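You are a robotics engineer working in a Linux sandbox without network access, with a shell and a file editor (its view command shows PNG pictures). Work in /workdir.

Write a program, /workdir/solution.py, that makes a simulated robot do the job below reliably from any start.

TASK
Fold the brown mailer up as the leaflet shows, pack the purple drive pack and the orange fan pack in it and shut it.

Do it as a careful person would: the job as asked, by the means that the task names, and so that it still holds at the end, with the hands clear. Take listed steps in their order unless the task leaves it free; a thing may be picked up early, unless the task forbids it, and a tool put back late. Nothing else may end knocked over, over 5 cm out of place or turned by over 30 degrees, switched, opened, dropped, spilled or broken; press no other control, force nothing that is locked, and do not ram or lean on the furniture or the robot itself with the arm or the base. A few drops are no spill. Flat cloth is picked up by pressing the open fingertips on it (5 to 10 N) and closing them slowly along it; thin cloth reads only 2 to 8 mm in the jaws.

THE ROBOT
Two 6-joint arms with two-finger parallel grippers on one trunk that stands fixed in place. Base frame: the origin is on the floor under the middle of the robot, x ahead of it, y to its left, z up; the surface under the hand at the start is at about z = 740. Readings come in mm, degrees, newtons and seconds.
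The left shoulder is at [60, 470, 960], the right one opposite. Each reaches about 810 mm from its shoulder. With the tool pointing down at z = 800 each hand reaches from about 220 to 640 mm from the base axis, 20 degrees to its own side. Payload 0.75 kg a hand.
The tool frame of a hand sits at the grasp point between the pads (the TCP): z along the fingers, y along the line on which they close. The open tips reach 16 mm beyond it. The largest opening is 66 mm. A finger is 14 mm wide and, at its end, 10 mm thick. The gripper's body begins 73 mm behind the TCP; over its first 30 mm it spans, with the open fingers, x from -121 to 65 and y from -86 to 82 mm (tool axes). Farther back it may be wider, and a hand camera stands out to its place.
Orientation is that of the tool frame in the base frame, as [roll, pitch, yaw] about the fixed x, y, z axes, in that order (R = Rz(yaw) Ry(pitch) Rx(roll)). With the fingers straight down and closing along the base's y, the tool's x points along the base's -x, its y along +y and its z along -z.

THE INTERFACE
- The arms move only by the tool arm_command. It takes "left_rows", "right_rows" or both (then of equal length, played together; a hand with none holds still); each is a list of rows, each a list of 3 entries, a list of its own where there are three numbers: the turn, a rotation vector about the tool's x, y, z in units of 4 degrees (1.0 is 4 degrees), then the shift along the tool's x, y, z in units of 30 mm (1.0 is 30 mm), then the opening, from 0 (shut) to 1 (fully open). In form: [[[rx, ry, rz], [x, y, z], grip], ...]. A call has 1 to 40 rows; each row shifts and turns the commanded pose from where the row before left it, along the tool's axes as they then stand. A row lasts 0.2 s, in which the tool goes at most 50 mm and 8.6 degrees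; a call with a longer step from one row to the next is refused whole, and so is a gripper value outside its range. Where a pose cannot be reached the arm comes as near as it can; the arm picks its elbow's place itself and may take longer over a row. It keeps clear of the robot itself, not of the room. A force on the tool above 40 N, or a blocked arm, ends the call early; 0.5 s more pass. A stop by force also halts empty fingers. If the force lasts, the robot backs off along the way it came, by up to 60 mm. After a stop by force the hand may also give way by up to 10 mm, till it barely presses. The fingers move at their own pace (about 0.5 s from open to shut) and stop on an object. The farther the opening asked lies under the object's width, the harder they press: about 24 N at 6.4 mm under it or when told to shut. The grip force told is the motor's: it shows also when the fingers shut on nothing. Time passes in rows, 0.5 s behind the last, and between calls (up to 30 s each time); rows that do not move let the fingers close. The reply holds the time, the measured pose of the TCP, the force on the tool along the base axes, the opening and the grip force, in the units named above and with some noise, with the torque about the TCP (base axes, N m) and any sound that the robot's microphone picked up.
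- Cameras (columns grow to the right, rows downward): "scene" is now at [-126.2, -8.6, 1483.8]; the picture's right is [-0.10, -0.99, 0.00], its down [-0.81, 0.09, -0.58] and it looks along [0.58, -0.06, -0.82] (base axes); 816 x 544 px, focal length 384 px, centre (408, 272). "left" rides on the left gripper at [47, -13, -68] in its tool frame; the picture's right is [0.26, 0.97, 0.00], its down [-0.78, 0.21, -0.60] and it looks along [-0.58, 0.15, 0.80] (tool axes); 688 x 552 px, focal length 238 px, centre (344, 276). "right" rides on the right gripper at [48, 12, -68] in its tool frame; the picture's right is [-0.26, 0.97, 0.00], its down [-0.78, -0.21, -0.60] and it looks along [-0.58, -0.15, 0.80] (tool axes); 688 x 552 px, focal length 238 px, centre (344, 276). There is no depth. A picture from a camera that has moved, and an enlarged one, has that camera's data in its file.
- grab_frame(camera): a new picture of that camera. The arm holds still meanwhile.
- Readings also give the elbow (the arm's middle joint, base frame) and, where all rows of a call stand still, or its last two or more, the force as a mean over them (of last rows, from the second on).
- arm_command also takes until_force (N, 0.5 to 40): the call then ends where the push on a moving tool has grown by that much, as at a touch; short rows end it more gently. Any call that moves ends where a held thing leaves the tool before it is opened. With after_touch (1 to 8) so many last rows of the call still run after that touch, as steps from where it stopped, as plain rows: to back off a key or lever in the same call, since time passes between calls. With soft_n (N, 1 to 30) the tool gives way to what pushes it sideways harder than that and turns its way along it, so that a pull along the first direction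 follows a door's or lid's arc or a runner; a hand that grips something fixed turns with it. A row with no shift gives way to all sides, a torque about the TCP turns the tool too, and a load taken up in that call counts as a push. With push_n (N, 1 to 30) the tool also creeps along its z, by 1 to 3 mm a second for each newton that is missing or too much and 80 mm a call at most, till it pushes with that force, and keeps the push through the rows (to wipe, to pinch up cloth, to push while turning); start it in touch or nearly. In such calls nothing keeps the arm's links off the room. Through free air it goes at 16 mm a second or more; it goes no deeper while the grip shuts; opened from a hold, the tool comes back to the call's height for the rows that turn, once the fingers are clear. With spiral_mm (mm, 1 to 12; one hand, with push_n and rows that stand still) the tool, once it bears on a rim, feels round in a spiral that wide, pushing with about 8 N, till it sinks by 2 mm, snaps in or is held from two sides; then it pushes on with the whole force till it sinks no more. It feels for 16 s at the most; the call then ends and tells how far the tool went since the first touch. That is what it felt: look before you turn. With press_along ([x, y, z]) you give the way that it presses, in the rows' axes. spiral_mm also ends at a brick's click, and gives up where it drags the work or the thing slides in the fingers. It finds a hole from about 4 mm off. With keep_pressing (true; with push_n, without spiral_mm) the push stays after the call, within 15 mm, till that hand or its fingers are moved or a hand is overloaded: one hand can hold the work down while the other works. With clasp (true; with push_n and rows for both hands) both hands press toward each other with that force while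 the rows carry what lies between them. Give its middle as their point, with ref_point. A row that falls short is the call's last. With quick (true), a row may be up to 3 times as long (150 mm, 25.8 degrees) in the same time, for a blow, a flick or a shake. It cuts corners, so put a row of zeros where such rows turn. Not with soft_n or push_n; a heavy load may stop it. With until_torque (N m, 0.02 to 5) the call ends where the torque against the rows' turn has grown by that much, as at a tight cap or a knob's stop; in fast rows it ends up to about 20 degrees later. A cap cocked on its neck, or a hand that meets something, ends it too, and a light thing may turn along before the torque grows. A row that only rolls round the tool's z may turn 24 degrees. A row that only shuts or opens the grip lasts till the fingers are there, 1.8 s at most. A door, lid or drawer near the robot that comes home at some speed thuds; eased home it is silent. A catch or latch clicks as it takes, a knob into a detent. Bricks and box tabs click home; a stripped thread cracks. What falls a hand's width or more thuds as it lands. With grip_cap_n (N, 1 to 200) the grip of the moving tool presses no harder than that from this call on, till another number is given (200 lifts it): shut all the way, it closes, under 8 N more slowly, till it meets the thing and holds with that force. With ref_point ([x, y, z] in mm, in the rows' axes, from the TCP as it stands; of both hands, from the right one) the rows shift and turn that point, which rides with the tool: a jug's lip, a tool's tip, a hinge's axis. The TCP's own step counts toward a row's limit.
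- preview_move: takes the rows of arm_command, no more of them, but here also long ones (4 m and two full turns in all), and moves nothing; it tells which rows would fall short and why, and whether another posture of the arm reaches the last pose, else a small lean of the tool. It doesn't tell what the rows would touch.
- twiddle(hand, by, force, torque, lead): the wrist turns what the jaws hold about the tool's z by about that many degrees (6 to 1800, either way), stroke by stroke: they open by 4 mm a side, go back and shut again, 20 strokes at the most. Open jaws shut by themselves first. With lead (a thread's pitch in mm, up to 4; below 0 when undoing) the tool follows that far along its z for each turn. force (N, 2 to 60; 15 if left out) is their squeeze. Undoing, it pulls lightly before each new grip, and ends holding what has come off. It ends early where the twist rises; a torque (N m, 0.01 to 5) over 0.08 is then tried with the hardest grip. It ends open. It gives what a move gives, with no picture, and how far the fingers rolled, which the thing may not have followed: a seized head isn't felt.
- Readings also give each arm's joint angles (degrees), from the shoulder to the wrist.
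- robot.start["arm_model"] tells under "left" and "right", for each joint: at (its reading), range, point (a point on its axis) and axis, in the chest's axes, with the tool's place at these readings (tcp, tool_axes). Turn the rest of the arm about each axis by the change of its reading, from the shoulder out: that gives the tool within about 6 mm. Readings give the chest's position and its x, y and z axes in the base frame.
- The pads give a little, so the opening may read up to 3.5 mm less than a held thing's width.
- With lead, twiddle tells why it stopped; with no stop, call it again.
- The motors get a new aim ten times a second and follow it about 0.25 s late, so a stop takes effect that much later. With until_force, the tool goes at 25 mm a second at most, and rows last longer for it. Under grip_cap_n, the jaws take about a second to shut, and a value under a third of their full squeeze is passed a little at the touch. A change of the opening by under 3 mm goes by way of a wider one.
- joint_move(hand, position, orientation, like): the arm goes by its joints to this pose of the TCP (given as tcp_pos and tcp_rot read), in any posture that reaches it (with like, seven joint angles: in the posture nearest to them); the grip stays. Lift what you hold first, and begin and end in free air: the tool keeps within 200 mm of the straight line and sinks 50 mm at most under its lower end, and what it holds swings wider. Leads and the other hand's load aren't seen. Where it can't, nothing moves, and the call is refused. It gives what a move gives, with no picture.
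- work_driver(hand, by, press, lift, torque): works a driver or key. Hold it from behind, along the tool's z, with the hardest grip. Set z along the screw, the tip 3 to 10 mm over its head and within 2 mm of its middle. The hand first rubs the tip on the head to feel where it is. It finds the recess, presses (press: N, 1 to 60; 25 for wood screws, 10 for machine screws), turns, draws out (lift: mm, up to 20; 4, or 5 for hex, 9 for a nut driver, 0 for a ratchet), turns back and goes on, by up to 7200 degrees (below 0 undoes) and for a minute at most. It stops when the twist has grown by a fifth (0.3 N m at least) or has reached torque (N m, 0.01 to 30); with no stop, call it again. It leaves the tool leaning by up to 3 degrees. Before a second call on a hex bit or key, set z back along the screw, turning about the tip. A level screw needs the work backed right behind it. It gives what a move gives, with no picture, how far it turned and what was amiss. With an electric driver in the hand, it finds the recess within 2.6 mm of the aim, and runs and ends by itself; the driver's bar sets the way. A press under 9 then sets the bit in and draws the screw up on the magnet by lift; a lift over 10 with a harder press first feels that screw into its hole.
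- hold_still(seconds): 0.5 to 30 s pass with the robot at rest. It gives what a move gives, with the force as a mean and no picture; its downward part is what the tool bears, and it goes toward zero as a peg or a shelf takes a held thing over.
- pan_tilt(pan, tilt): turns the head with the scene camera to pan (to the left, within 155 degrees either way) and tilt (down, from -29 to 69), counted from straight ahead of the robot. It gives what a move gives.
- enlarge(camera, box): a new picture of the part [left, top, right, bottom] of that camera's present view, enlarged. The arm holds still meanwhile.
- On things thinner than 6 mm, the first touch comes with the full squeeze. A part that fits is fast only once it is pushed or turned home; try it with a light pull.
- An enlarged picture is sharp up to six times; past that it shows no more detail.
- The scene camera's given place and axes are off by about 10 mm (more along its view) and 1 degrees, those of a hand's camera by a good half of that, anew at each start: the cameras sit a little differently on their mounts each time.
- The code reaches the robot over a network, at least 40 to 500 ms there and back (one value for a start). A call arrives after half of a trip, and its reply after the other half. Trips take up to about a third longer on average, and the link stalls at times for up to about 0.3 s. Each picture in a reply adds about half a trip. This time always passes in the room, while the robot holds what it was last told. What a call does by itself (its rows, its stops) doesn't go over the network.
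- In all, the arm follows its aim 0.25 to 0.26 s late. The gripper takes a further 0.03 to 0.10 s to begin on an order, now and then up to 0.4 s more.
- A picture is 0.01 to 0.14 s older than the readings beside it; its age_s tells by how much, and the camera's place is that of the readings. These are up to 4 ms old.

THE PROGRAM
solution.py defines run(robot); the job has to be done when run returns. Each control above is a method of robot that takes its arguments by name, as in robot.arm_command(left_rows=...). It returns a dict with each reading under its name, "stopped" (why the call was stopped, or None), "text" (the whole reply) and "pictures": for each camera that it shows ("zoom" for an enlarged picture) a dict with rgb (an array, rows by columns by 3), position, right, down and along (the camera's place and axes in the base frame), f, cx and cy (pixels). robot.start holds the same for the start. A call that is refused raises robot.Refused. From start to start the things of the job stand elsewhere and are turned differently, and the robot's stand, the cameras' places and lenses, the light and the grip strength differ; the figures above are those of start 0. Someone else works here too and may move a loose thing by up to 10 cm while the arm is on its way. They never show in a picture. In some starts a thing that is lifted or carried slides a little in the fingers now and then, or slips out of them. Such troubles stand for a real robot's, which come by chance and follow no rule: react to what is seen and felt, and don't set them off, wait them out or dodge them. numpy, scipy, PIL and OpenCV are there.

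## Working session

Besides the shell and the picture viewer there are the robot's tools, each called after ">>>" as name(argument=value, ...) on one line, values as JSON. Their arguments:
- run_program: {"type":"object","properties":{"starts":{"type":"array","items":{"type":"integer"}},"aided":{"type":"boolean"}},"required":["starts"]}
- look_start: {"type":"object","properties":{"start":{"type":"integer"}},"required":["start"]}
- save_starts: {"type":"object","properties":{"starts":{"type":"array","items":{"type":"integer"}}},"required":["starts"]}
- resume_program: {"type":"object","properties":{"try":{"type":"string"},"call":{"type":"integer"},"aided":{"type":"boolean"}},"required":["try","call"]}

Start 0 reads:
time: 0.0
left_tcp_pos: [337.7, 246.7, 1050.0]
left_tcp_rot: [179.6, -0.5, -180.0]
left_contact_force: [-0.7, -0.3, -0.5]
left_moment: [-0.03, -0.04, -0.01]
left_gripper_width: 66.0
left_grasp_force: 0.0
left_joint angles: [38.8, -0.1, 0.0, 92.1, 0.0, 88.7, 38.8]
left_elbow: [106.9, 432.1, 1259.0]
right_tcp_pos: [287.5, -30.5, 945.1]
right_tcp_rot: [-179.3, -0.3, -179.9]
right_contact_force: [-0.6, 0.3, 0.2]
right_moment: [0.03, 0.04, 0.01]
right_gripper_width: 66.1
right_grasp_force: 0.0
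right_joint angles: [62.6, 29.8, 0.0, 68.9, 0.0, 82.0, 62.5]
right_elbow: [149.6, -292.5, 1192.5]
chest position: [-0.1, 0.2, 960.0]
chest axes: [[1.0, 0.0004, 0.0], [-0.0004, 1.0, 0.0], [0.0, 0.0, 1.0]]
head pan, tilt: [-6.0, 54.6]
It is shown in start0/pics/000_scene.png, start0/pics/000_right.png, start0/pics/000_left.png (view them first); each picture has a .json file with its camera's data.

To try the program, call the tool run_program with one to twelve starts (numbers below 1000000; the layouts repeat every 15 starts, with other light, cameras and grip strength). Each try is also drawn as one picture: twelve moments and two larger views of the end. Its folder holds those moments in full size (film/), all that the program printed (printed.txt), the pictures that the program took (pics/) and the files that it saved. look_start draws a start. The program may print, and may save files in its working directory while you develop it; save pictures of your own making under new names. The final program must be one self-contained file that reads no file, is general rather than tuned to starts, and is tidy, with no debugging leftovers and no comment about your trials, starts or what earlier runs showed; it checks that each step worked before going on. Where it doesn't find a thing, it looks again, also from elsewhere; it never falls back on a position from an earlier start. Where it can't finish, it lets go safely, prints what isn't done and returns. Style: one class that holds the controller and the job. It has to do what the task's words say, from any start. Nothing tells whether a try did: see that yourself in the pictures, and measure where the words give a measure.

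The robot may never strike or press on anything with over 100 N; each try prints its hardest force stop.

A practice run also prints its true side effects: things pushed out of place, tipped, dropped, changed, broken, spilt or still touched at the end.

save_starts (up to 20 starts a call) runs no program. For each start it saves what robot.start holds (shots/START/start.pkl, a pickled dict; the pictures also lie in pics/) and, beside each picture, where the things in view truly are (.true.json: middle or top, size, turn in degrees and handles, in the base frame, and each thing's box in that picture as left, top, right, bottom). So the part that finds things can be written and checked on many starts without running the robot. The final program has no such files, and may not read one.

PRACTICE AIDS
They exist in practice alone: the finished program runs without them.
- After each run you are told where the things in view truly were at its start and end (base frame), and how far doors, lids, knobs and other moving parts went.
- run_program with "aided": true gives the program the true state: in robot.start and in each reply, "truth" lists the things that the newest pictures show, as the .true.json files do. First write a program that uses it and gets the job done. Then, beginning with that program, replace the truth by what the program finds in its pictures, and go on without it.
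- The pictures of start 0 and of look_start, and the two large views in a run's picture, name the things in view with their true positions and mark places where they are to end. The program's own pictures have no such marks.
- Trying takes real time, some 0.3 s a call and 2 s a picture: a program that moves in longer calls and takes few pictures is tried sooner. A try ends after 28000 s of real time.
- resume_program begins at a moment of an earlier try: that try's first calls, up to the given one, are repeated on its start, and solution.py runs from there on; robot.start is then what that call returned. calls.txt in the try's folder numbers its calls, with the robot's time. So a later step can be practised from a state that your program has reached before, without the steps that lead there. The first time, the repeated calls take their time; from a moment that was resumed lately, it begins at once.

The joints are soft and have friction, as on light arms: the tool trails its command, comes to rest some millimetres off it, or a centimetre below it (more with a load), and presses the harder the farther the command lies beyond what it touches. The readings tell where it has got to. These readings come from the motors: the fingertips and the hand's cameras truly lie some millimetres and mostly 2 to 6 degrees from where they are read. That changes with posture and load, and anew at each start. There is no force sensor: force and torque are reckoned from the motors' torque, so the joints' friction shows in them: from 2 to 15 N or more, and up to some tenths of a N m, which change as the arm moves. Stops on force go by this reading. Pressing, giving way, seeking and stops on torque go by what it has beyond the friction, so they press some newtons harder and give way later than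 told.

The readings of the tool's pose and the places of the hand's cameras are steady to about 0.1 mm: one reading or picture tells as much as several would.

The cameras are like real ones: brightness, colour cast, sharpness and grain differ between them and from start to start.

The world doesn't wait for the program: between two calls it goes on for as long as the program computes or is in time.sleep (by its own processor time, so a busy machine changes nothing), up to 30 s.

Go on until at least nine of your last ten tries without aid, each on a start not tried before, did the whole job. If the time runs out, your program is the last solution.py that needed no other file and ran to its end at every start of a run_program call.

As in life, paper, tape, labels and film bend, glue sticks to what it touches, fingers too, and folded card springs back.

```bash
cd /workdir; ls -laR . | head -50; cat start0/pics/*.json; nproc; free -g; python3 -V
```

```text
.:
total 16
drwxr-xr-x  4 agent agent 4096 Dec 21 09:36 .
drwxr-xr-x 22 root  root  4096 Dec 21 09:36 ..
drwxr-xr-x  2 agent agent 4096 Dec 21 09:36 pics
drwxr-xr-x  3 agent agent 4096 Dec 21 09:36 start0

./pics:
total 8
drwxr-xr-x 2 agent agent 4096 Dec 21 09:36 .
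drwxr-xr-x 4 agent agent 4096 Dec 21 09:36 ..

./start0:
total 12
drwxr-xr-x 3 agent agent 4096 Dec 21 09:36 .
drwxr-xr-x 4 agent agent 4096 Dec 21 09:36 ..
drwxr-xr-x 2 agent agent 4096 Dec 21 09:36 pics

./start0/pics:
total 1564
drwxr-xr-x 2 agent agent   4096 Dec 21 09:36 .
drwxr-xr-x 3 agent agent   4096 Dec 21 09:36 ..
-rw-r--r-- 1 agent agent    195 Jan  1  1970 000_left.json
-rw-r--r-- 1 agent agent 489788 Jan  1  1970 000_left.png
-rw-r--r-- 1 agent agent    195 Jan  1  1970 000_right.json
-rw-r--r-- 1 agent agent 500142 Jan  1  1970 000_right.png
-rw-r--r-- 1 agent agent    196 Jan  1  1970 000_scene.json
-rw-r--r-- 1 agent agent 585118 Jan  1  1970 000_scene.png
{"position": [291.7, 233.5, 1118.1], "right": [-0.2569, 0.9664, 0.0088], "down": [0.781, 0.2022, 0.5909], "along": [0.5692, 0.1587, -0.8067], "f": 238.3, "cx": 344.0, "cy": 276.0, "age_s": 0.019}{"position": [240.3, -17.2, 1013.3], "right": [0.2522, 0.9676, -0.0131], "down": [0.78, -0.1954, 0.5945], "along": [0.5727, -0.1602, -0.804], "f": 238.3, "cx": 344.0, "cy": 276.0, "age_s": 0.015}{"position": [-126.2, -8.6, 1483.8], "right": [-0.1047, -0.9945, 0.0], "down": [-0.8109, 0.0854, -0.579], "along": [0.5758, -0.0606, -0.8154], "f": 384.3, "cx": 408.0, "cy": 272.0, "age_s": 0.021}2
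               total        used        free      shared  buff/cache   available
Mem:               3           0           3           0           0           3
Swap:              0           0           0
Python 3.13.15
```

View /workdir/start0/pics/000_scene.png

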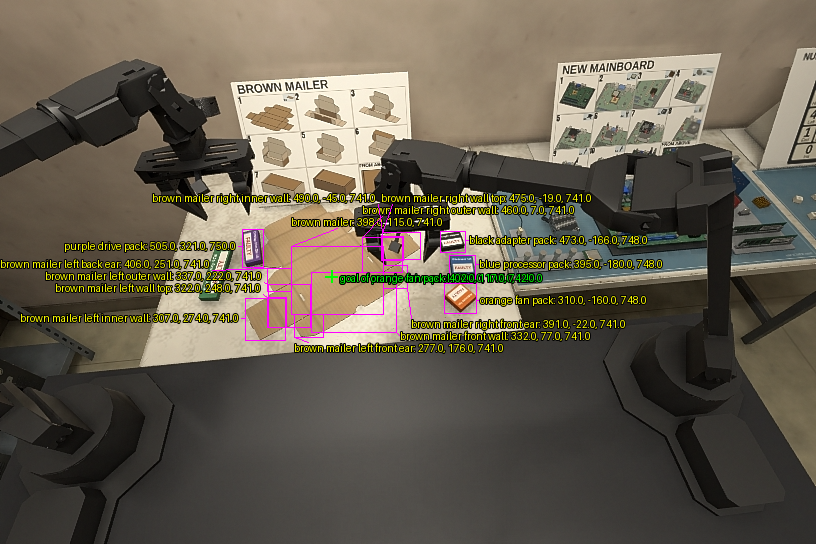

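View /workdir/start0/pics/000_right.png

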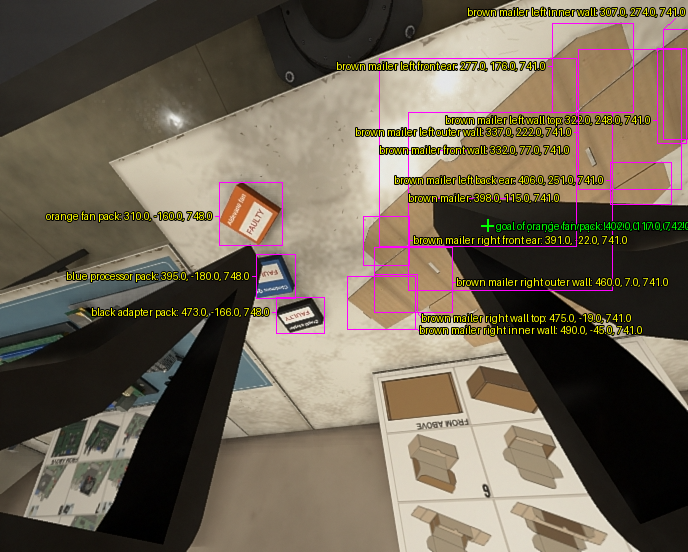

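View /workdir/start0/pics/000_left.png

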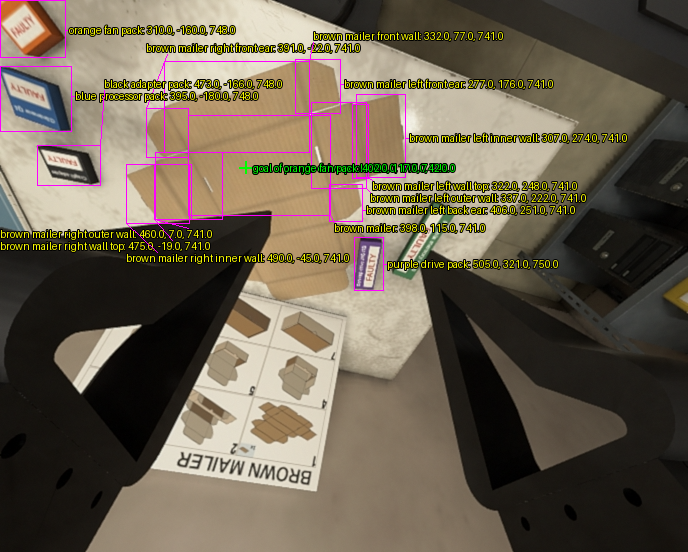

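>>> save_starts(starts=[0,1,2,3,4,5,6,7,8,9,10,11,12,13,14])

```text
shots/0: start.pkl, pics/000_scene.true.json, pics/000_right.true.json, pics/000_left.true.json
shots/1: start.pkl, pics/000_scene.true.json, pics/000_right.true.json, pics/000_left.true.json
shots/2: start.pkl, pics/000_scene.true.json, pics/000_right.true.json, pics/000_left.true.json
shots/3: start.pkl, pics/000_scene.true.json, pics/000_right.true.json, pics/000_left.true.json
shots/4: start.pkl, pics/000_scene.true.json, pics/000_right.true.json, pics/000_left.true.json
shots/5: start.pkl, pics/000_scene.true.json, pics/000_right.true.json, pics/000_left.true.json
shots/6: start.pkl, pics/000_scene.true.json, pics/000_right.true.json, pics/000_left.true.json
shots/7: start.pkl, pics/000_scene.true.json, pics/000_right.true.json, pics/000_left.true.json
shots/8: start.pkl, pics/000_scene.true.json, pics/000_right.true.json, pics/000_left.true.json
shots/9: start.pkl, pics/000_scene.true.json, pics/000_right.true.json, pics/000_left.true.json
shots/10: start.pkl, pics/000_scene.true.json, pics/000_right.true.json, pics/000_left.true.json
shots/11: start.pkl, pics/000_scene.true.json, pics/000_right.true.json, pics/000_left.true.json
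shots/12: start.pkl, pics/000_scene.true.json, pics/000_right.true.json, pics/000_left.true.json
shots/13: start.pkl, pics/000_scene.true.json, pics/000_right.true.json, pics/000_left.true.json
shots/14: start.pkl, pics/000_scene.true.json, pics/000_right.true.json, pics/000_left.true.json
```

```bash
cd /workdir; ls -R shots | head -40; cat shots/0/pics/*scene*.true.json
```

```text
shots:
0
1
10
11
12
13
14
2
3
4
5
6
7
8
9

shots/0:
pics
start.pkl

shots/0/pics:
000_left.json
000_left.png
000_left.true.json
000_right.json
000_right.png
000_right.true.json
000_scene.json
000_scene.png
000_scene.true.json

shots/1:
pics
start.pkl

shots/1/pics:
000_left.json
000_left.png
000_left.true.json
{"time_s": 0.0, "things": [{"name": "brown mailer", "centre": [398.0, 115.0, 741.0], "size": [191.0, 97.0, 2.0], "yaw": -60.0, "tilt": 0, "foot_top_z": [740.0, 742.0], "box": [291, 246, 383, 314]}, {"name": "purple drive pack", "centre": [505.0, 321.0, 750.0], "size": [105.0, 38.0, 16.0], "yaw": -168.0, "tilt": 2, "foot_top_z": [740.0, 759.0], "box": [242, 229, 263, 267]}, {"name": "brown mailer inside", "top": [402.0, 117.0, 742.0], "size": [152.0, 71.0], "yaw": -60.0}, {"name": "orange fan pack", "centre": [310.0, -160.0, 748.0], "size": [50.0, 50.0, 17.0], "yaw": 126.0, "tilt": 0, "foot_top_z": [740.0, 757.0], "box": [444, 283, 476, 313]}, {"name": "brown mailer right front ear", "centre": [391.0, -22.0, 741.0], "handles": [[402.0, -33.0, 741.0]], "moves": "turns", "axis": [-0.87, -0.5, 0.0], "pivot": [378.0, -5.0, 741.0], "now": -0.0, "shut_open": [90.0, 0.0], "box": [383, 265, 407, 288]}, {"name": "brown mailer front wall", "centre": [332.0, 77.0, 741.0], "moves": "turns", "axis": [-0.5, 0.87, 0.0], "pivot": [356.0, 90.0, 741.0], "now": -0.0, "shut_open": [90.0, 0.0], "box": [311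, 272, 396, 332]}, {"name": "blue processor pack", "centre": [395.0, -180.0, 748.0], "size": [54.0, 54.0, 16.0], "yaw": -94.0, "tilt": 0, "foot_top_z": [740.0, 756.0], "box": [449, 255, 475, 278]}, {"name": "brown mailer right outer wall", "centre": [460.0, 7.0, 741.0], "moves": "turns", "axis": [-0.87, -0.5, 0.0], "pivot": [446.0, 31.0, 741.0], "now": -0.0, "shut_open": [90.0, 0.0], "box": [362, 237, 402, 272]}, {"name": "brown mailer right wall top", "centre": [475.0, -19.0, 741.0], "moves": "turns", "axis": [-0.87, -0.5, 0.0], "pivot": [474.0, -17.0, 741.0], "now": -0.0, "shut_open": [90.0, 0.0], "box": [381, 236, 403, 260]}, {"name": "brown mailer right inner wall", "centre": [490.0, -45.0, 741.0], "handles": [[500.0, -62.0, 741.0]], "moves": "turns", "axis": [-0.87, -0.5, 0.0], "pivot": [476.0, -21.0, 741.0], "now": -0.0, "shut_open": [90.0, 0.0], "box": [382, 232, 420, 259]}, {"name": "brown mailer left front ear", "centre": [277.0, 176.0, 741.0], "handles": [[272.0, 192.0, 741.0]], "moves": "turns", "axis": [0.87, 0.5, 0.0], "pivot": [285.0, 157.0, 741.0], "now": -0.0, "shut_open": [90.0, 0.0], "box": [294, 314, 323, 337]}, {"name": "black adapter pack", "centre": [473.0, -166.0, 748.0], "size": [58.0, 44.0, 16.0], "yaw": -85.0, "tilt": 0, "foot_top_z": [740.0, 756.0], "box": [440, 231, 465, 252]}, {"name": "brown mailer left wall top", "centre": [322.0, 248.0, 741.0], "moves": "turns", "axis": [0.87, 0.5, 0.0], "pivot": [323.0, 246.0, 741.0], "now": 0.0, "shut_open": [90.0, 0.0], "box": [267, 297, 286, 327]}, {"name": "brown mailer left outer wall", "centre": [337.0, 222.0, 741.0], "moves": "turns", "axis": [0.87, 0.5, 0.0], "pivot": [351.0, 198.0, 741.0], "now": -0.0, "shut_open": [90.0, 0.0], "box": [268, 284, 310, 327]}, {"name": "brown mailer left inner wall",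 "centre": [307.0, 274.0, 741.0], "handles": [[297.0, 291.0, 741.0]], "moves": "turns", "axis": [0.87, 0.5, 0.0], "pivot": [320.0, 250.0, 741.0], "now": 0.0, "shut_open": [90.0, 0.0], "box": [245, 298, 285, 340]}, {"name": "brown mailer left back ear", "centre": [406.0, 251.0, 741.0], "handles": [[395.0, 263.0, 741.0]], "moves": "turns", "axis": [0.87, 0.5, 0.0], "pivot": [419.0, 234.0, 741.0], "now": 0.0, "shut_open": [90.0, 0.0], "box": [267, 268, 291, 291]}]}
```

```bash
cd /workdir; python3 -c "
import pickle,json,glob
s=pickle.load(open('shots/0/start.pkl','rb'))
for k,v in s.items():
    if k!='pictures': print(k, repr(v)[:3000])
print(s['pictures']['scene'].keys())
for i in range(15):
    th={}
    for c in ['scene','left','right']:
        for t in json.load(open(f'shots/{i}/pics/000_{c}.true.json'))['things']:
            th[t['name']]=t
    print('---',i)
    for n,t in th.items():
        if 'size' in t: print('  ',n,t.get('centre',t.get('top')),t['size'],t['yaw'],t.get('tilt'))
"

```

```text
stopped None
text 'time: 0.0\nleft_tcp_pos: [337.7, 246.7, 1050.0]\nleft_tcp_rot: [179.6, -0.5, -180.0]\nleft_contact_force: [-0.7, -0.3, -0.5]\nleft_moment: [-0.03, -0.04, -0.01]\nleft_gripper_width: 66.0\nleft_grasp_force: 0.0\nleft_joint angles: [38.8, -0.1, 0.0, 92.1, 0.0, 88.7, 38.8]\nleft_elbow: [106.9, 432.1, 1259.0]\nright_tcp_pos: [287.5, -30.5, 945.1]\nright_tcp_rot: [-179.3, -0.3, -179.9]\nright_contact_force: [-0.6, 0.3, 0.2]\nright_moment: [0.03, 0.04, 0.01]\nright_gripper_width: 66.1\nright_grasp_force: 0.0\nright_joint angles: [62.6, 29.8, 0.0, 68.9, 0.0, 82.0, 62.5]\nright_elbow: [149.6, -292.5, 1192.5]\nchest position: [-0.1, 0.2, 960.0]\nchest axes: [[1.0, 0.0004, 0.0], [-0.0004, 1.0, 0.0], [0.0, 0.0, 1.0]]\nhead pan, tilt: [-6.0, 54.6]'
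time 0.0
left_tcp_pos [337.7, 246.7, 1050.0]
left_tcp_rot [179.6, -0.5, -180.0]
left_contact_force [-0.7, -0.3, -0.5]
left_moment [-0.03, -0.04, -0.01]
left_gripper_width 66.0
left_grasp_force 0.0
left_joint angles [38.8, -0.1, 0.0, 92.1, 0.0, 88.7, 38.8]
left_elbow [106.9, 432.1, 1259.0]
right_tcp_pos [287.5, -30.5, 945.1]
right_tcp_rot [-179.3, -0.3, -179.9]
right_contact_force [-0.6, 0.3, 0.2]
right_moment [0.03, 0.04, 0.01]
right_gripper_width 66.1
right_grasp_force 0.0
right_joint angles [62.6, 29.8, 0.0, 68.9, 0.0, 82.0, 62.5]
right_elbow [149.6, -292.5, 1192.5]
chest position [-0.1, 0.2, 960.0]
chest axes [[1.0, 0.0004, 0.0], [-0.0004, 1.0, 0.0], [0.0, 0.0, 1.0]]
head pan, tilt [-6.0, 54.6]
arm_model {'left': {'at': [38.83, -0.11, 0.0, 92.09, 0.01, 88.69, 38.75], 'range': [[-175.0, 175.0], [-104.0, 70.0], [0.0, 0.0], [2.0, 178.0], [-175.0, 175.0], [-105.0, 126.0], [-175.0, 175.0]], 'point': [[60.0, 470.0, -48.0], [60.0, 470.0, 0.0], [60.0, 470.0, 0.0], [105.9, 433.0, 300.1], [261.7, 307.7, 293.2], [339.5, 245.0, 289.7], [338.5, 245.8, 185.0]], 'axis': [[0.0, 0.0, -1.0], [0.627, 0.779, 0.0], [0.0, 0.0, 0.0], [0.627, 0.779, 0.0], [-0.7785, 0.6266, 0.0346], [0.627, 0.779, -0.0002], [0.0093, -0.0072, 0.9999]], 'slides': [False, False, False, False, False, False, False], 'tcp': [337.7, 246.5, 90.0], 'tool_axes': [[-1.0, 0.0005, 0.0085], [0.0006, 1.0, 0.0072], [-0.0085, 0.0072, -0.9999]]}, 'right': {'at': [62.63, 29.84, 0.0, 68.93, 0.01, 81.98, 62.46], 'range': [[-175.0, 175.0], [-104.0, 70.0], [0.0, 0.0], [2.0, 178.0], [-175.0, 175.0], [-105.0, 126.0], [-175.0, 175.0]], 'point': [[60.0, -470.0, -48.0], [60.0, -470.0, 0.0], [60.0, -470.0, 0.0], [152.4, -291.6, 230.6], [243.2, -116.0, 200.1], [288.7, -28.3, 184.9], [288.0, -29.5, 80.1]], 'axis': [[0.0, 0.0, 1.0], [-0.8881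, 0.4597, 0.0], [0.0, 0.0, 0.0], [-0.8881, 0.4597, 0.0], [0.4543, 0.8777, -0.1524], [-0.8881, 0.4597, 0.0002], [-0.0062, -0.0114, -0.9999]], 'slides': [False, False, False, False, False, False, False], 'tcp': [287.5, -30.5, -14.9], 'tool_axes': [[-1.0, -0.0021, 0.0054], [-0.0022, 0.9999, -0.0114], [-0.0054, -0.0114, -0.9999]]}}
dict_keys(['position', 'right', 'down', 'along', 'f', 'cx', 'cy', 'age_s', 'rgb'])
--- 0
   brown mailer [398.0, 115.0, 741.0] [191.0, 97.0, 2.0] -60.0 0
   purple drive pack [505.0, 321.0, 750.0] [105.0, 38.0, 16.0] -168.0 2
   brown mailer inside [402.0, 117.0, 742.0] [152.0, 71.0] -60.0 None
   orange fan pack [310.0, -160.0, 748.0] [50.0, 50.0, 17.0] 126.0 0
   blue processor pack [395.0, -180.0, 748.0] [54.0, 54.0, 16.0] -94.0 0
   black adapter pack [473.0, -166.0, 748.0] [58.0, 44.0, 16.0] -85.0 0
--- 1
   brown mailer [330.0, -18.0, 741.0] [191.0, 97.0, 2.0] -76.0 0
   purple drive pack [476.0, 219.0, 748.0] [105.0, 38.0, 16.0] -8.0 0
   brown mailer inside [334.0, -17.0, 742.0] [152.0, 71.0] -76.0 None
   orange fan pack [300.0, -320.0, 748.0] [50.0, 50.0, 17.0] -124.0 0
   green memory pack [317.0, 235.0, 748.0] [142.0, 40.0, 16.0] 24.0 0
   blue processor pack [387.0, -343.0, 748.0] [54.0, 54.0, 16.0] -88.0 0
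--- 2
   brown mailer [334.0, 105.0, 741.0] [191.0, 97.0, 2.0] -100.0 0
   purple drive pack [562.0, 411.0, 748.0] [105.0, 38.0, 16.0] -141.0 0
   brown mailer inside [338.0, 105.0, 742.0] [152.0, 71.0] -100.0 None
   orange fan pack [324.0, -240.0, 748.0] [50.0, 50.0, 17.0] 175.0 0
   green memory pack [363.0, 379.0, 748.0] [142.0, 40.0, 16.0] 15.0 0
--- 3
   brown mailer [366.0, -50.0, 741.0] [191.0, 97.0, 2.0] -93.0 0
   purple drive pack [660.0, 277.0, 748.0] [105.0, 38.0, 16.0] 158.0 0
   brown mailer inside [370.0, -50.0, 742.0] [152.0, 71.0] -93.0 None
   orange fan pack [354.0, -324.0, 748.0] [50.0, 50.0, 17.0] 33.0 0
   black adapter pack [475.0, -244.0, 748.0] [58.0, 44.0, 16.0] -115.0 0
   blue processor pack [479.0, -361.0, 748.0] [54.0, 54.0, 16.0] -91.0 0
   thumb nut [436.0, -477.0, 766.0] [15.0, 15.0, 41.0] -90.0 0
--- 4
   brown mailer [321.0, 50.0, 741.0] [191.0, 97.0, 2.0] -59.0 0
   purple drive pack [455.0, 234.0, 750.0] [105.0, 38.0, 16.0] -167.0 0
   brown mailer inside [324.0, 52.0, 742.0] [152.0, 71.0] -59.0 None
   orange fan pack [280.0, -191.0, 748.0] [50.0, 50.0, 17.0] 160.0 0
--- 5
   brown mailer [344.0, 103.0, 741.0] [191.0, 97.0, 2.0] -113.0 0
   purple drive pack [586.0, 373.0, 748.0] [105.0, 38.0, 16.0] -157.0 0
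   brown mailer inside [348.0, 101.0, 742.0] [152.0, 71.0] -113.0 None
   orange fan pack [306.0, -236.0, 748.0] [50.0, 50.0, 17.0] -116.0 0
   green memory pack [338.0, 344.0, 748.0] [142.0, 40.0, 16.0] 12.0 0
--- 6
   brown mailer [340.0, 0.0, 741.0] [191.0, 97.0, 2.0] -106.0 0
   purple drive pack [576.0, 233.0, 748.0] [105.0, 38.0, 16.0] -84.0 0
   brown mailer inside [344.0, -1.0, 742.0] [152.0, 71.0] -106.0 None
   orange fan pack [273.0, -220.0, 750.0] [50.0, 50.0, 17.0] 67.0 3
   black adapter pack [411.0, -231.0, 748.0] [58.0, 44.0, 16.0] -73.0 0
   blue processor pack [346.0, -318.0, 748.0] [54.0, 54.0, 16.0] -65.0 0
--- 7
   brown mailer [402.0, -7.0, 741.0] [191.0, 97.0, 2.0] -124.0 0
   purple drive pack [572.0, 236.0, 748.0] [105.0, 38.0, 16.0] 92.0 0
   brown mailer inside [406.0, -9.0, 742.0] [152.0, 71.0] -124.0 None
   orange fan pack [345.0, -281.0, 748.0] [50.0, 50.0, 17.0] 27.0 0
   green memory pack [406.0, 272.0, 748.0] [142.0, 40.0, 16.0] 20.0 0
--- 8
   brown mailer [330.0, -57.0, 741.0] [191.0, 97.0, 2.0] -92.0 0
   purple drive pack [498.0, 160.0, 748.0] [105.0, 38.0, 16.0] 42.0 0
   brown mailer inside [334.0, -57.0, 742.0] [152.0, 71.0] -92.0 None
   orange fan pack [293.0, -331.0, 748.0] [50.0, 50.0, 17.0] 34.0 0
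   black adapter pack [422.0, -272.0, 748.0] [58.0, 44.0, 16.0] -108.0 0
   blue processor pack [379.0, -420.0, 748.0] [54.0, 54.0, 16.0] -99.0 0
--- 9
   brown mailer [379.0, 54.0, 741.0] [191.0, 97.0, 2.0] -112.0 0
   purple drive pack [608.0, 269.0, 748.0] [105.0, 38.0, 16.0] 136.0 0
   brown mailer inside [383.0, 52.0, 742.0] [152.0, 71.0] -112.0 None
   orange fan pack [352.0, -252.0, 748.0] [50.0, 50.0, 17.0] -55.0 0
   blue processor pack [477.0, -211.0, 748.0] [54.0, 54.0, 16.0] -106.0 0
--- 10
   brown mailer [392.0, 6.0, 741.0] [191.0, 97.0, 2.0] -96.0 0
   purple drive pack [620.0, 278.0, 748.0] [105.0, 38.0, 16.0] 66.0 0
   brown mailer inside [396.0, 6.0, 742.0] [152.0, 71.0] -96.0 None
   orange fan pack [399.0, -386.0, 748.0] [50.0, 50.0, 17.0] 79.0 0
   black adapter pack [603.0, -237.0, 748.0] [58.0, 44.0, 16.0] -55.0 0
--- 11
   brown mailer [353.0, -73.0, 741.0] [191.0, 97.0, 2.0] -62.0 0
   purple drive pack [462.0, 273.0, 748.0] [105.0, 38.0, 16.0] 13.0 0
   brown mailer inside [357.0, -72.0, 742.0] [152.0, 71.0] -62.0 None
   orange fan pack [295.0, -309.0, 748.0] [50.0, 50.0, 17.0] 138.0 0
   blue processor pack [419.0, -332.0, 748.0] [54.0, 54.0, 16.0] -97.0 0
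--- 12
   brown mailer [324.0, 5.0, 741.0] [191.0, 97.0, 2.0] -80.0 0
   purple drive pack [597.0, 283.0, 748.0] [105.0, 38.0, 16.0] 131.0 0
   brown mailer inside [328.0, 5.0, 742.0] [152.0, 71.0] -80.0 None
   orange fan pack [387.0, -316.0, 748.0] [50.0, 50.0, 17.0] 93.0 0
   blue processor pack [310.0, -278.0, 748.0] [54.0, 54.0, 16.0] -95.0 0
--- 13
   brown mailer [289.0, -82.0, 741.0] [191.0, 97.0, 2.0] -104.0 0
   purple drive pack [450.0, 155.0, 748.0] [105.0, 38.0, 16.0] -42.0 0
   brown mailer inside [293.0, -83.0, 742.0] [152.0, 71.0] -104.0 None
   orange fan pack [286.0, -350.0, 748.0] [50.0, 50.0, 17.0] 83.0 0
   blue processor pack [369.0, -345.0, 748.0] [54.0, 54.0, 16.0] -98.0 0
   thumb nut [336.0, -563.0, 766.0] [15.0, 15.0, 41.0] -90.0 0
   white fan plug [428.0, -540.0, 758.0] [7.0, 12.0, 20.0] -90.0 0
   black adapter pack [538.0, -321.0, 748.0] [58.0, 44.0, 16.0] -91.0 0
--- 14
   brown mailer [291.0, 47.0, 741.0] [191.0, 97.0, 2.0] -126.0 0
   purple drive pack [486.0, 275.0, 748.0] [105.0, 38.0, 16.0] -27.0 0
   brown mailer inside [294.0, 45.0, 742.0] [152.0, 71.0] -126.0 None
   orange fan pack [272.0, -300.0, 748.0] [50.0, 50.0, 17.0] -11.0 0
```

```bash
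cd /workdir; python3 -c "
from PIL import Image
W=Image.new('RGB',(816*2,544*4))
for k,r in enumerate([range(0,8),range(8,15)]):
  W=Image.new('RGB',(600*3,380*3))
  for j,i in enumerate(r):
    im=Image.open(f'shots/{i}/pics/000_scene.png').crop((100,20,700,400))
    W.paste(im,((j%3)*600,(j//3)*380))
  W.save(f'/tmp/m{k}.png')
"
```

```text
(no output)
```

View /tmp/m0.png

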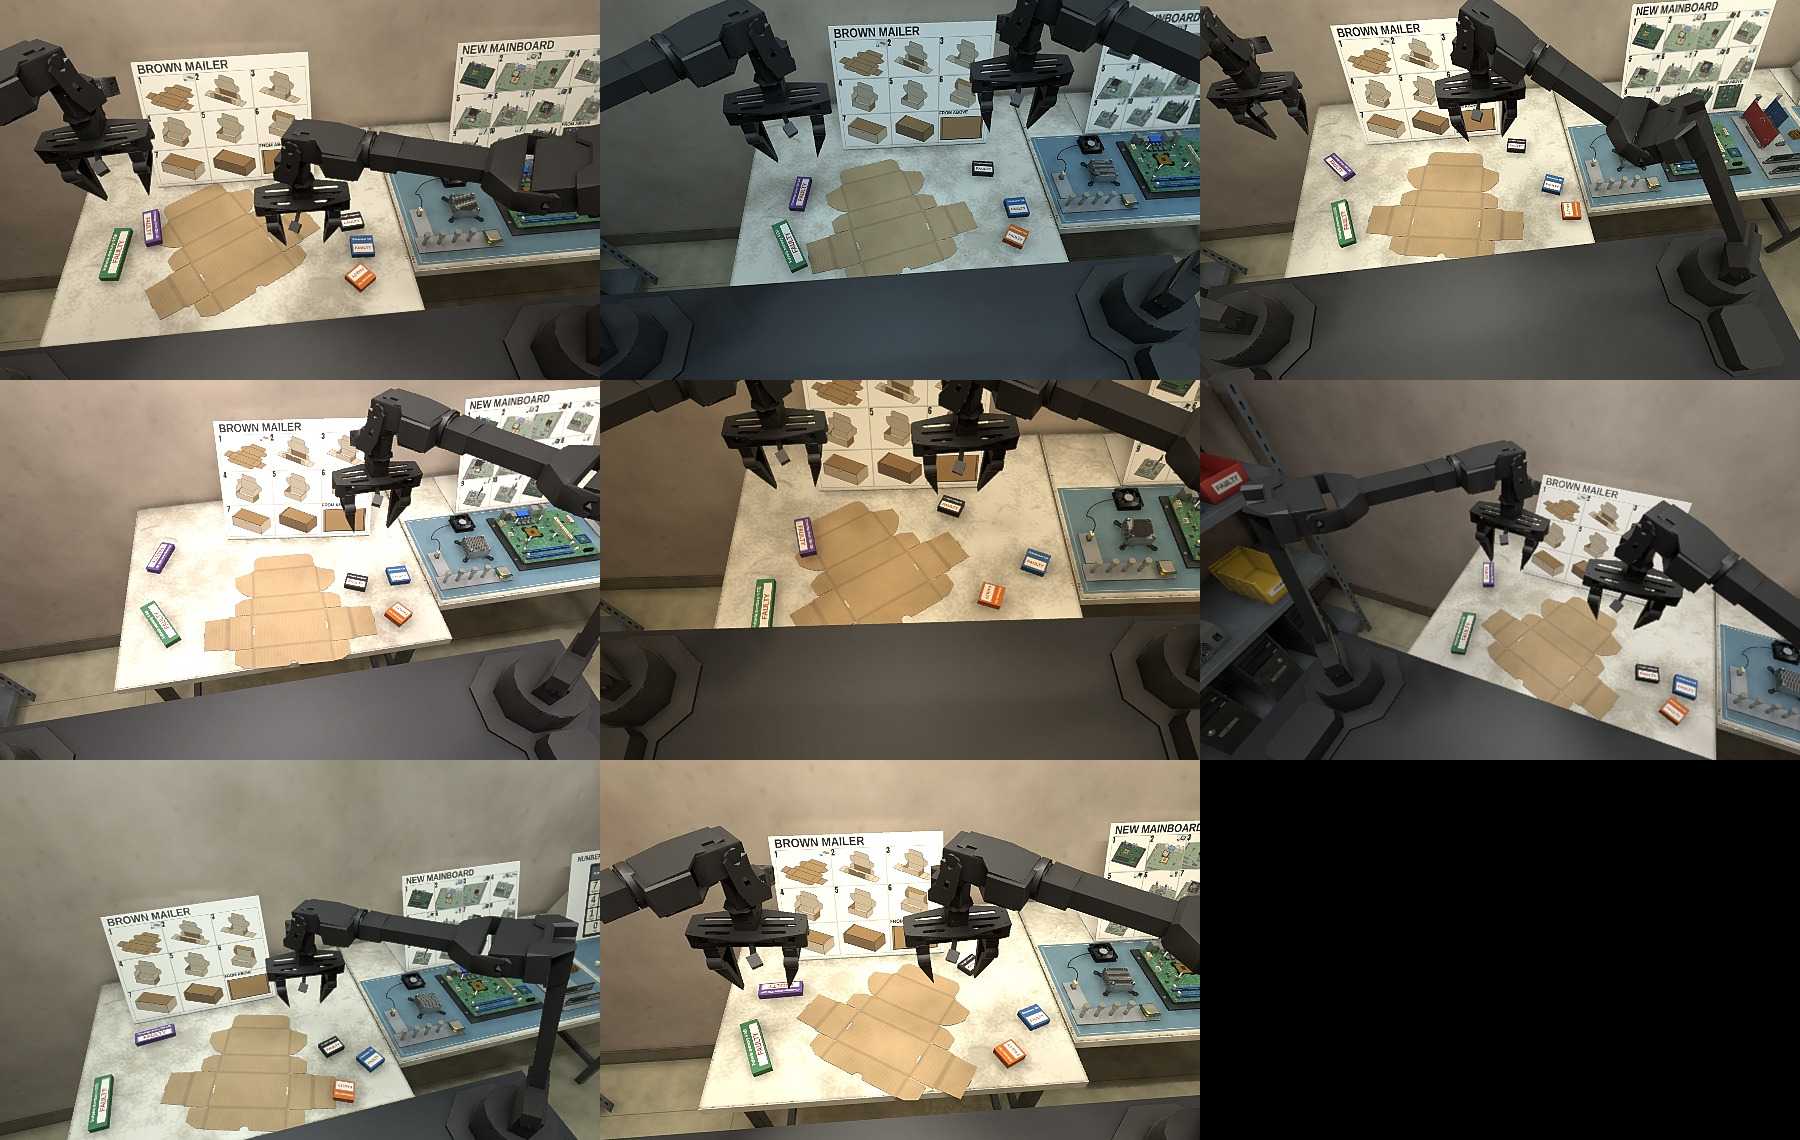

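View /tmp/m1.png

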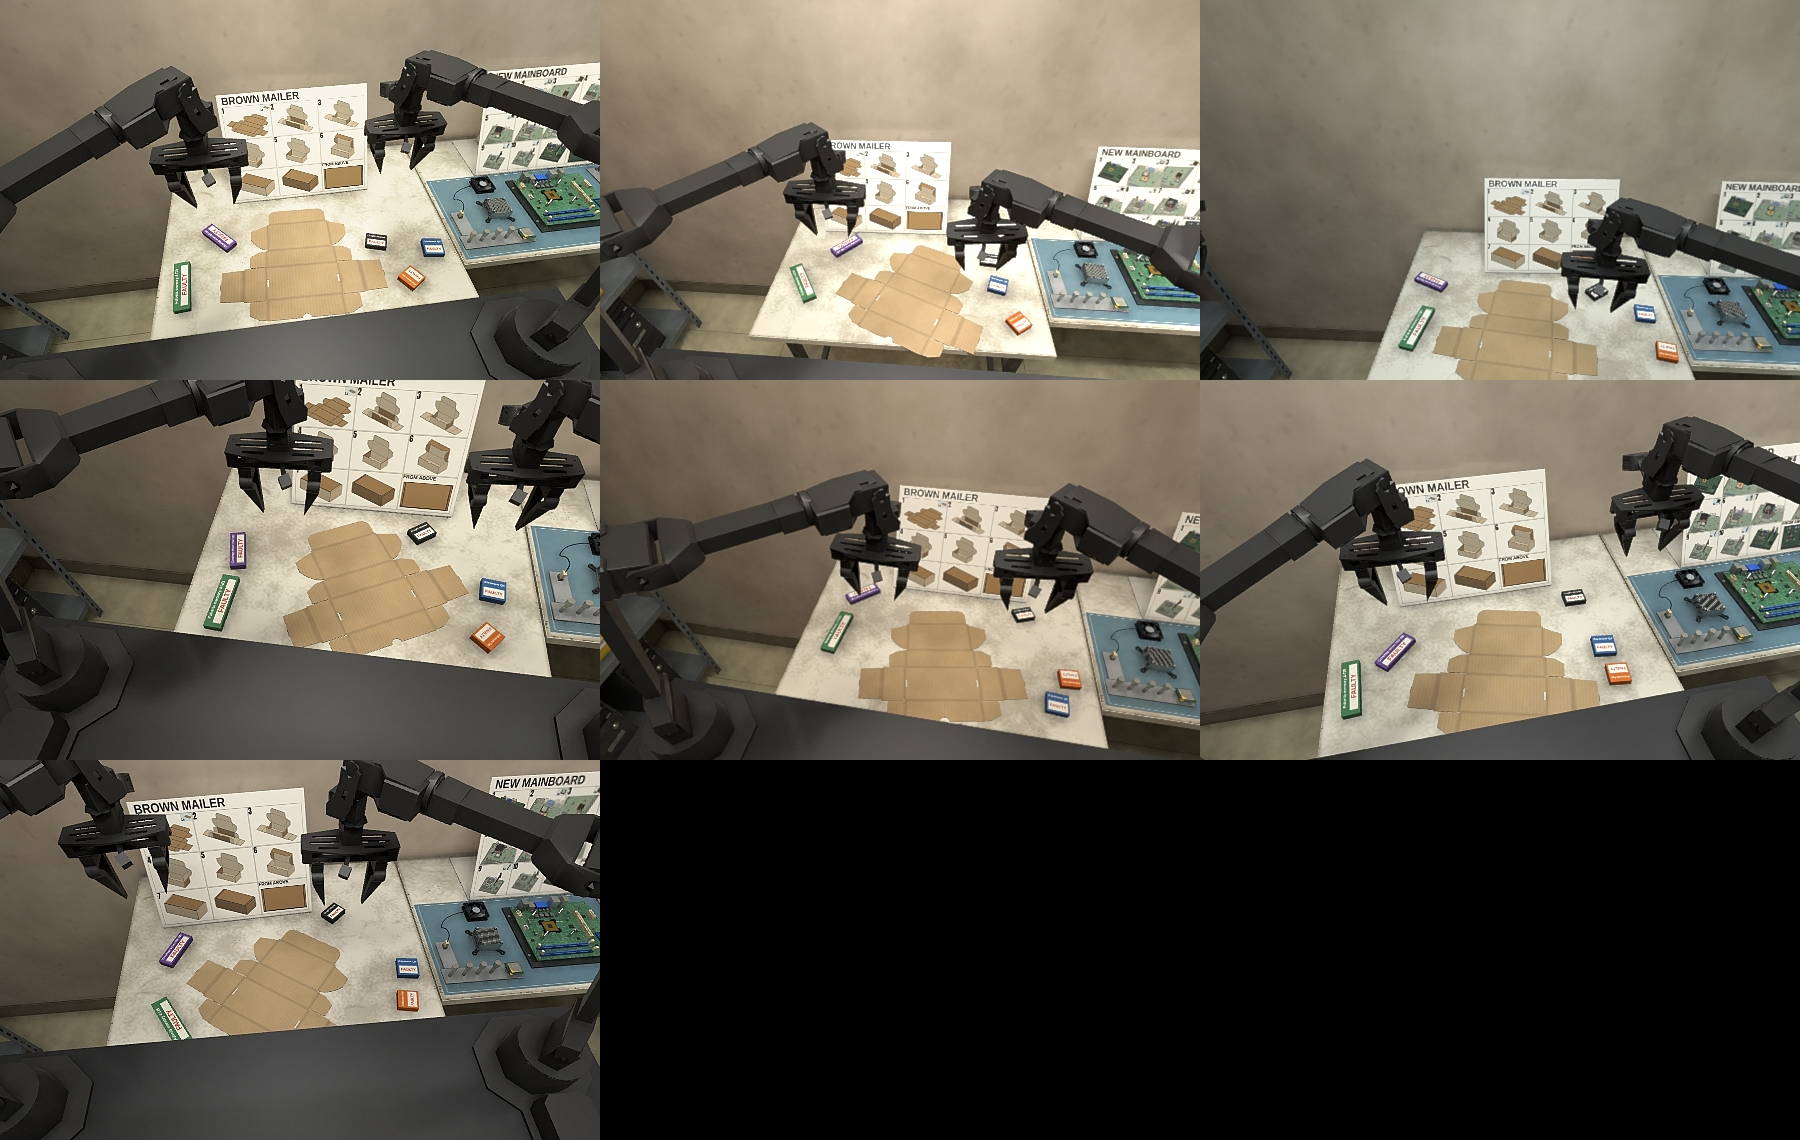

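```bash
cd /workdir; cat > solution.py <<'E'
import numpy as np, json
def run(robot):
    print(json.dumps(robot.start.get('truth')))
    r=robot.enlarge(camera='scene', box=[310,40,520,180])
    print(r['text'])
    for bx in ([325,55,415,115],[385,55,475,115],[420,55,510,115],[325,90,415,150],[400,90,490,150],[330,115,420,175],[390,115,480,175]):
        robot.enlarge(camera='scene', box=bx)
    r=robot.enlarge(camera='scene', box=[290,160,500,300])
    print(json.dumps(r.get('truth')))
    print({k:v for k,v in r['pictures']['zoom'].items() if k!='rgb'}, r['pictures']['zoom']['rgb'].shape)
    r=robot.arm_command(left_rows=[[[0,0,0],[0,0,0],0.0]]*3)
    print(r['text'], r.keys(), r['pictures'].keys())
E
```

```text
(no output)
```

>>> run_program(starts=[1], aided=true)

```text
start 1: the program ran to its end; ended at 4 s after 10 calls; force stops 0; side effects: none; picture: runs/002_start1/film.png
truly, at the start (base frame, mm): brown mailer middle [330.0, -18.0, 741.0], turned -76.0 degrees; purple drive pack middle [476.0, 219.0, 748.0], turned -8.0 degrees; brown mailer inside top [334.0, -17.0, 742.0], turned -76.0 degrees; orange fan pack middle [300.0, -320.0, 748.0], turned -124.0 degrees; brown mailer left wall top middle [294.0, 132.0, 741.0], turned to -0.0 degrees (shut 90.0, open 0.0); brown mailer left inner wall middle [287.0, 160.0, 741.0], turned to -0.0 degrees (shut 90.0, open 0.0); brown mailer left outer wall middle [301.0, 102.0, 741.0], turned to -0.0 degrees (shut 90.0, open 0.0); brown mailer left back ear middle [376.0, 111.0, 741.0], turned to 0.0 degrees (shut 90.0, open 0.0); green memory pack middle [317.0, 235.0, 748.0], turned 24.0 degrees; brown mailer right inner wall middle [374.0, -197.0, 741.0], turned to -0.0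 degrees (shut 90.0, open 0.0); brown mailer right wall top middle [367.0, -168.0, 741.0], turned to -0.0 degrees (shut 90.0, open 0.0); brown mailer left front ear middle [231.0, 75.0, 741.0], turned to -0.0 degrees (shut 90.0, open 0.0); blue processor pack middle [387.0, -343.0, 748.0], turned -88.0 degrees; brown mailer right outer wall middle [360.0, -139.0, 741.0], turned to -0.0 degrees (shut 90.0, open 0.0); brown mailer left lid wing middle [453.0, 123.0, 741.0], turned to 0.0 degrees (shut 90.0, open 0.0); brown mailer right front ear middle [285.0, -147.0, 741.0], turned to -0.0 degrees (shut 90.0, open 0.0)
truly, at the end (base frame, mm): brown mailer middle [330.0, -18.0, 741.0], turned -76.0 degrees; purple drive pack middle [476.0, 219.0, 748.0], turned -8.0 degrees; brown mailer inside top [334.0, -17.0, 742.0], turned -76.0 degrees; orange fan pack middle [300.0, -320.0, 748.0], turned -124.0 degrees; brown mailer left wall top middle [294.0, 132.0, 741.0], turned to -0.0 degrees (shut 90.0, open 0.0); brown mailer left inner wall middle [287.0, 160.0, 741.0], turned to -0.0 degrees (shut 90.0, open 0.0); brown mailer left outer wall middle [301.0, 102.0, 741.0], turned to -0.0 degrees (shut 90.0, open 0.0); brown mailer left back ear middle [376.0, 111.0, 741.0], turned to 0.0 degrees (shut 90.0, open 0.0); green memory pack middle [317.0, 235.0, 748.0], turned 24.0 degrees; brown mailer right inner wall middle [374.0, -197.0, 741.0], turned to -0.0 degrees (shut 90.0, open 0.0); brown mailer right wall top middle [367.0, -168.0, 741.0], turned to -0.0 degrees (shut 90.0, open 0.0); brown mailer left front ear middle [231.0, 75.0, 741.0], turned to -0.0 degrees (shut 90.0, open 0.0); blue processor pack middle [387.0, -343.0, 748.0], turned -88.0 degrees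; brown mailer right outer wall middle [360.0, -139.0, 741.0], turned to -0.0 degrees (shut 90.0, open 0.0); brown mailer left lid wing middle [453.0, 123.0, 741.0], turned to 0.0 degrees (shut 90.0, open 0.0); brown mailer right front ear middle [285.0, -147.0, 741.0], turned to -0.0 degrees (shut 90.0, open 0.0)
truly, parts that move: brown mailer left wall top turns from 90 (shut) to 0 (open) degrees: -0 at the start, -0 to -0 on the way, -0 at the end; brown mailer left inner wall turns from 90 (shut) to 0 (open) degrees: -0 at the start, -0 to -0 on the way, -0 at the end; brown mailer left outer wall turns from 90 (shut) to 0 (open) degrees: -0 at the start, -0 to -0 on the way, -0 at the end; brown mailer left back ear turns from 90 (shut) to 0 (open) degrees: 0 at the start, 0 to 0 on the way, 0 at the end; brown mailer right inner wall turns from 90 (shut) to 0 (open) degrees: -0 at the start, -0 to -0 on the way, -0 at the end; brown mailer right wall top turns from 90 (shut) to 0 (open) degrees: -0 at the start, -0 to -0 on the way, -0 at the end; brown mailer left front ear turns from 90 (shut) to 0 (open) degrees: -0 at the start, -0 to -0 on the way, -0 at the end; brown mailer right outer wall turns from 90 (shut) to 0 (open) degrees: -0 at the start, -0 to -0 on the way, -0 at the end
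24, 0.0], "pivot": [233.0, 54.0, 741.0], "now": -0.0, "shut_open": [90.0, 0.0]}, {"name": "blue processor pack", "centre": [387.0, -343.0, 748.0], "size": [54.0, 54.0, 16.0], "yaw": -88.0, "tilt": 0, "foot_top_z": [740.0, 756.0]}, {"name": "brown mailer right outer wall", "centre": [360.0, -139.0, 741.0], "moves": "turns", "axis": [-0.97, -0.24, 0.0], "pivot": [353.0, -111.0, 741.0], "now": -0.0, "shut_open": [90.0, 0.0]}, {"name": "brown mailer left lid wing", "centre": [453.0, 123.0, 741.0], "handles": [[458.0, 144.0, 741.0]], "moves": "turns", "axis": [0.97, 0.24, 0.0], "pivot": [456.0, 103.0, 741.0], "now": 0.0, "shut_open": [90.0, 0.0]}, {"name": "brown mailer right front ear", "centre": [285.0, -147.0, 741.0], "handles": [[292.0, -161.0, 741.0]], "moves": "turns", "axis": [-0.97, -0.24, 0.0], "pivot": [278.0, -127.0, 741.0], "now": -0.0, "shut_open": [90.0, 0.0]}]
{'position': array([-133.7,   -5.7, 1475.8]), 'right': array([-0.0769, -0.997 ,  0.    ]), 'down': array([-0.8679,  0.0669, -0.4923]), 'along': array([ 0.4908, -0.0378, -0.8704]), 'f': 1341.2, 'cx': 458.5, 'cy': 435.2, 'age_s': 0.024} (544, 816, 3)
time: 4.1
left_tcp_pos: [324.5, 142.2, 1046.0]
left_tcp_rot: [179.5, -0.4, 180.0]
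left_contact_force: [1.3, -1.5, 1.5]
left_mean force: [1.44, -1.6, 1.48]
left_moment: [0.08, 0.11, 0.02]
left_gripper_width: 0.0
left_grasp_force: 25.8
left_joint angles: [51.1, 12.5, 0.0, 76.3, 0.0, 91.7, 51.0]
left_elbow: [136.1, 373.9, 1238.5]
right_tcp_pos: [349.6, -230.1, 1059.8]
right_tcp_rot: [-179.8, -0.5, 180.0]
right_contact_force: [0.1, -0.3, -0.4]
right_mean force: [-0.62, -0.4, -0.41]
right_moment: [0.0, -0.07, 0.04]
right_gripper_width: 66.3
right_grasp_force: 0.1
right_joint angles: [39.6, 3.5, 0.0, 85.7, 0.2, 91.3, 39.5]
right_elbow: [121.5, -419.1, 1253.7]
left joints allow a turn about the tool's z of: [220.0, -120.0]
chest position: [-0.2, -0.1, 960.0]
chest axes: [[1.0, 0.0, 0.0], [0.0, 1.0, 0.0], [0.0, 0.0, 1.0]]
head pan, tilt: [-4.4, 60.5] dict_keys(['stopped', 'text', 'time', 'left_tcp_pos', 'left_tcp_rot', 'left_contact_force', 'left_mean force', 'left_moment', 'left_gripper_width', 'left_grasp_force', 'left_joint angles', 'left_elbow', 'right_tcp_pos', 'right_tcp_rot', 'right_contact_force', 'right_mean force', 'right_moment', 'right_gripper_width', 'right_grasp_force', 'right_joint angles', 'right_elbow', "left joints allow a turn about the tool's z of", 'chest position', 'chest axes', 'head pan, tilt', 'truth', 'pictures']) dict_keys([])
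```

```bash
cd /workdir; ls runs/* runs/002_start1/*; cat runs/002_start1/calls.txt; python3 -c "
from PIL import Image
import glob
fs=sorted(glob.glob('runs/002_start1/pics/*zoom*.png'))
print(fs)
W=Image.new('RGB',(816*2,544*4))
for j,f in enumerate(fs[1:8]):
    W.paste(Image.open(f),((j%2)*816,(j//2)*544))
W.save('/tmp/m.png')
"
```

```text
runs/002_start1/calls.txt
runs/002_start1/film.png
runs/002_start1/printed.txt
runs/002_start1/solution.py

runs/002_start1:
calls.txt
film
film.png
pics
printed.txt
solution.py

runs/002_start1/film:
00_0s.png
01_0s.png
02_0s.png
03_0s.png
04_0s.png
05_0s.png
06_4s.png
07_4s.png
08_4s.png
09_4s.png
10_4s.png
11_4s.png

runs/002_start1/pics:
000_left.json
000_left.png
000_right.json
000_right.png
000_scene.json
000_scene.png
001_zoom.json
001_zoom.png
002_zoom.json
002_zoom.png
003_zoom.json
003_zoom.png
004_zoom.json
004_zoom.png
005_zoom.json
005_zoom.png
006_zoom.json
006_zoom.png
007_zoom.json
007_zoom.png
008_zoom.json
008_zoom.png
009_zoom.json
009_zoom.png
1 0.1 s enlarge
2 0.4 s enlarge
3 0.7 s enlarge
4 1.0 s enlarge
5 1.3 s enlarge
6 1.5 s enlarge
7 1.8 s enlarge
8 2.1 s enlarge
9 2.3 s enlarge
10 4.1 s arm_command
['runs/002_start1/pics/001_zoom.png', 'runs/002_start1/pics/002_zoom.png', 'runs/002_start1/pics/003_zoom.png', 'runs/002_start1/pics/004_zoom.png', 'runs/002_start1/pics/005_zoom.png', 'runs/002_start1/pics/006_zoom.png', 'runs/002_start1/pics/007_zoom.png', 'runs/002_start1/pics/008_zoom.png', 'runs/002_start1/pics/009_zoom.png']
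```

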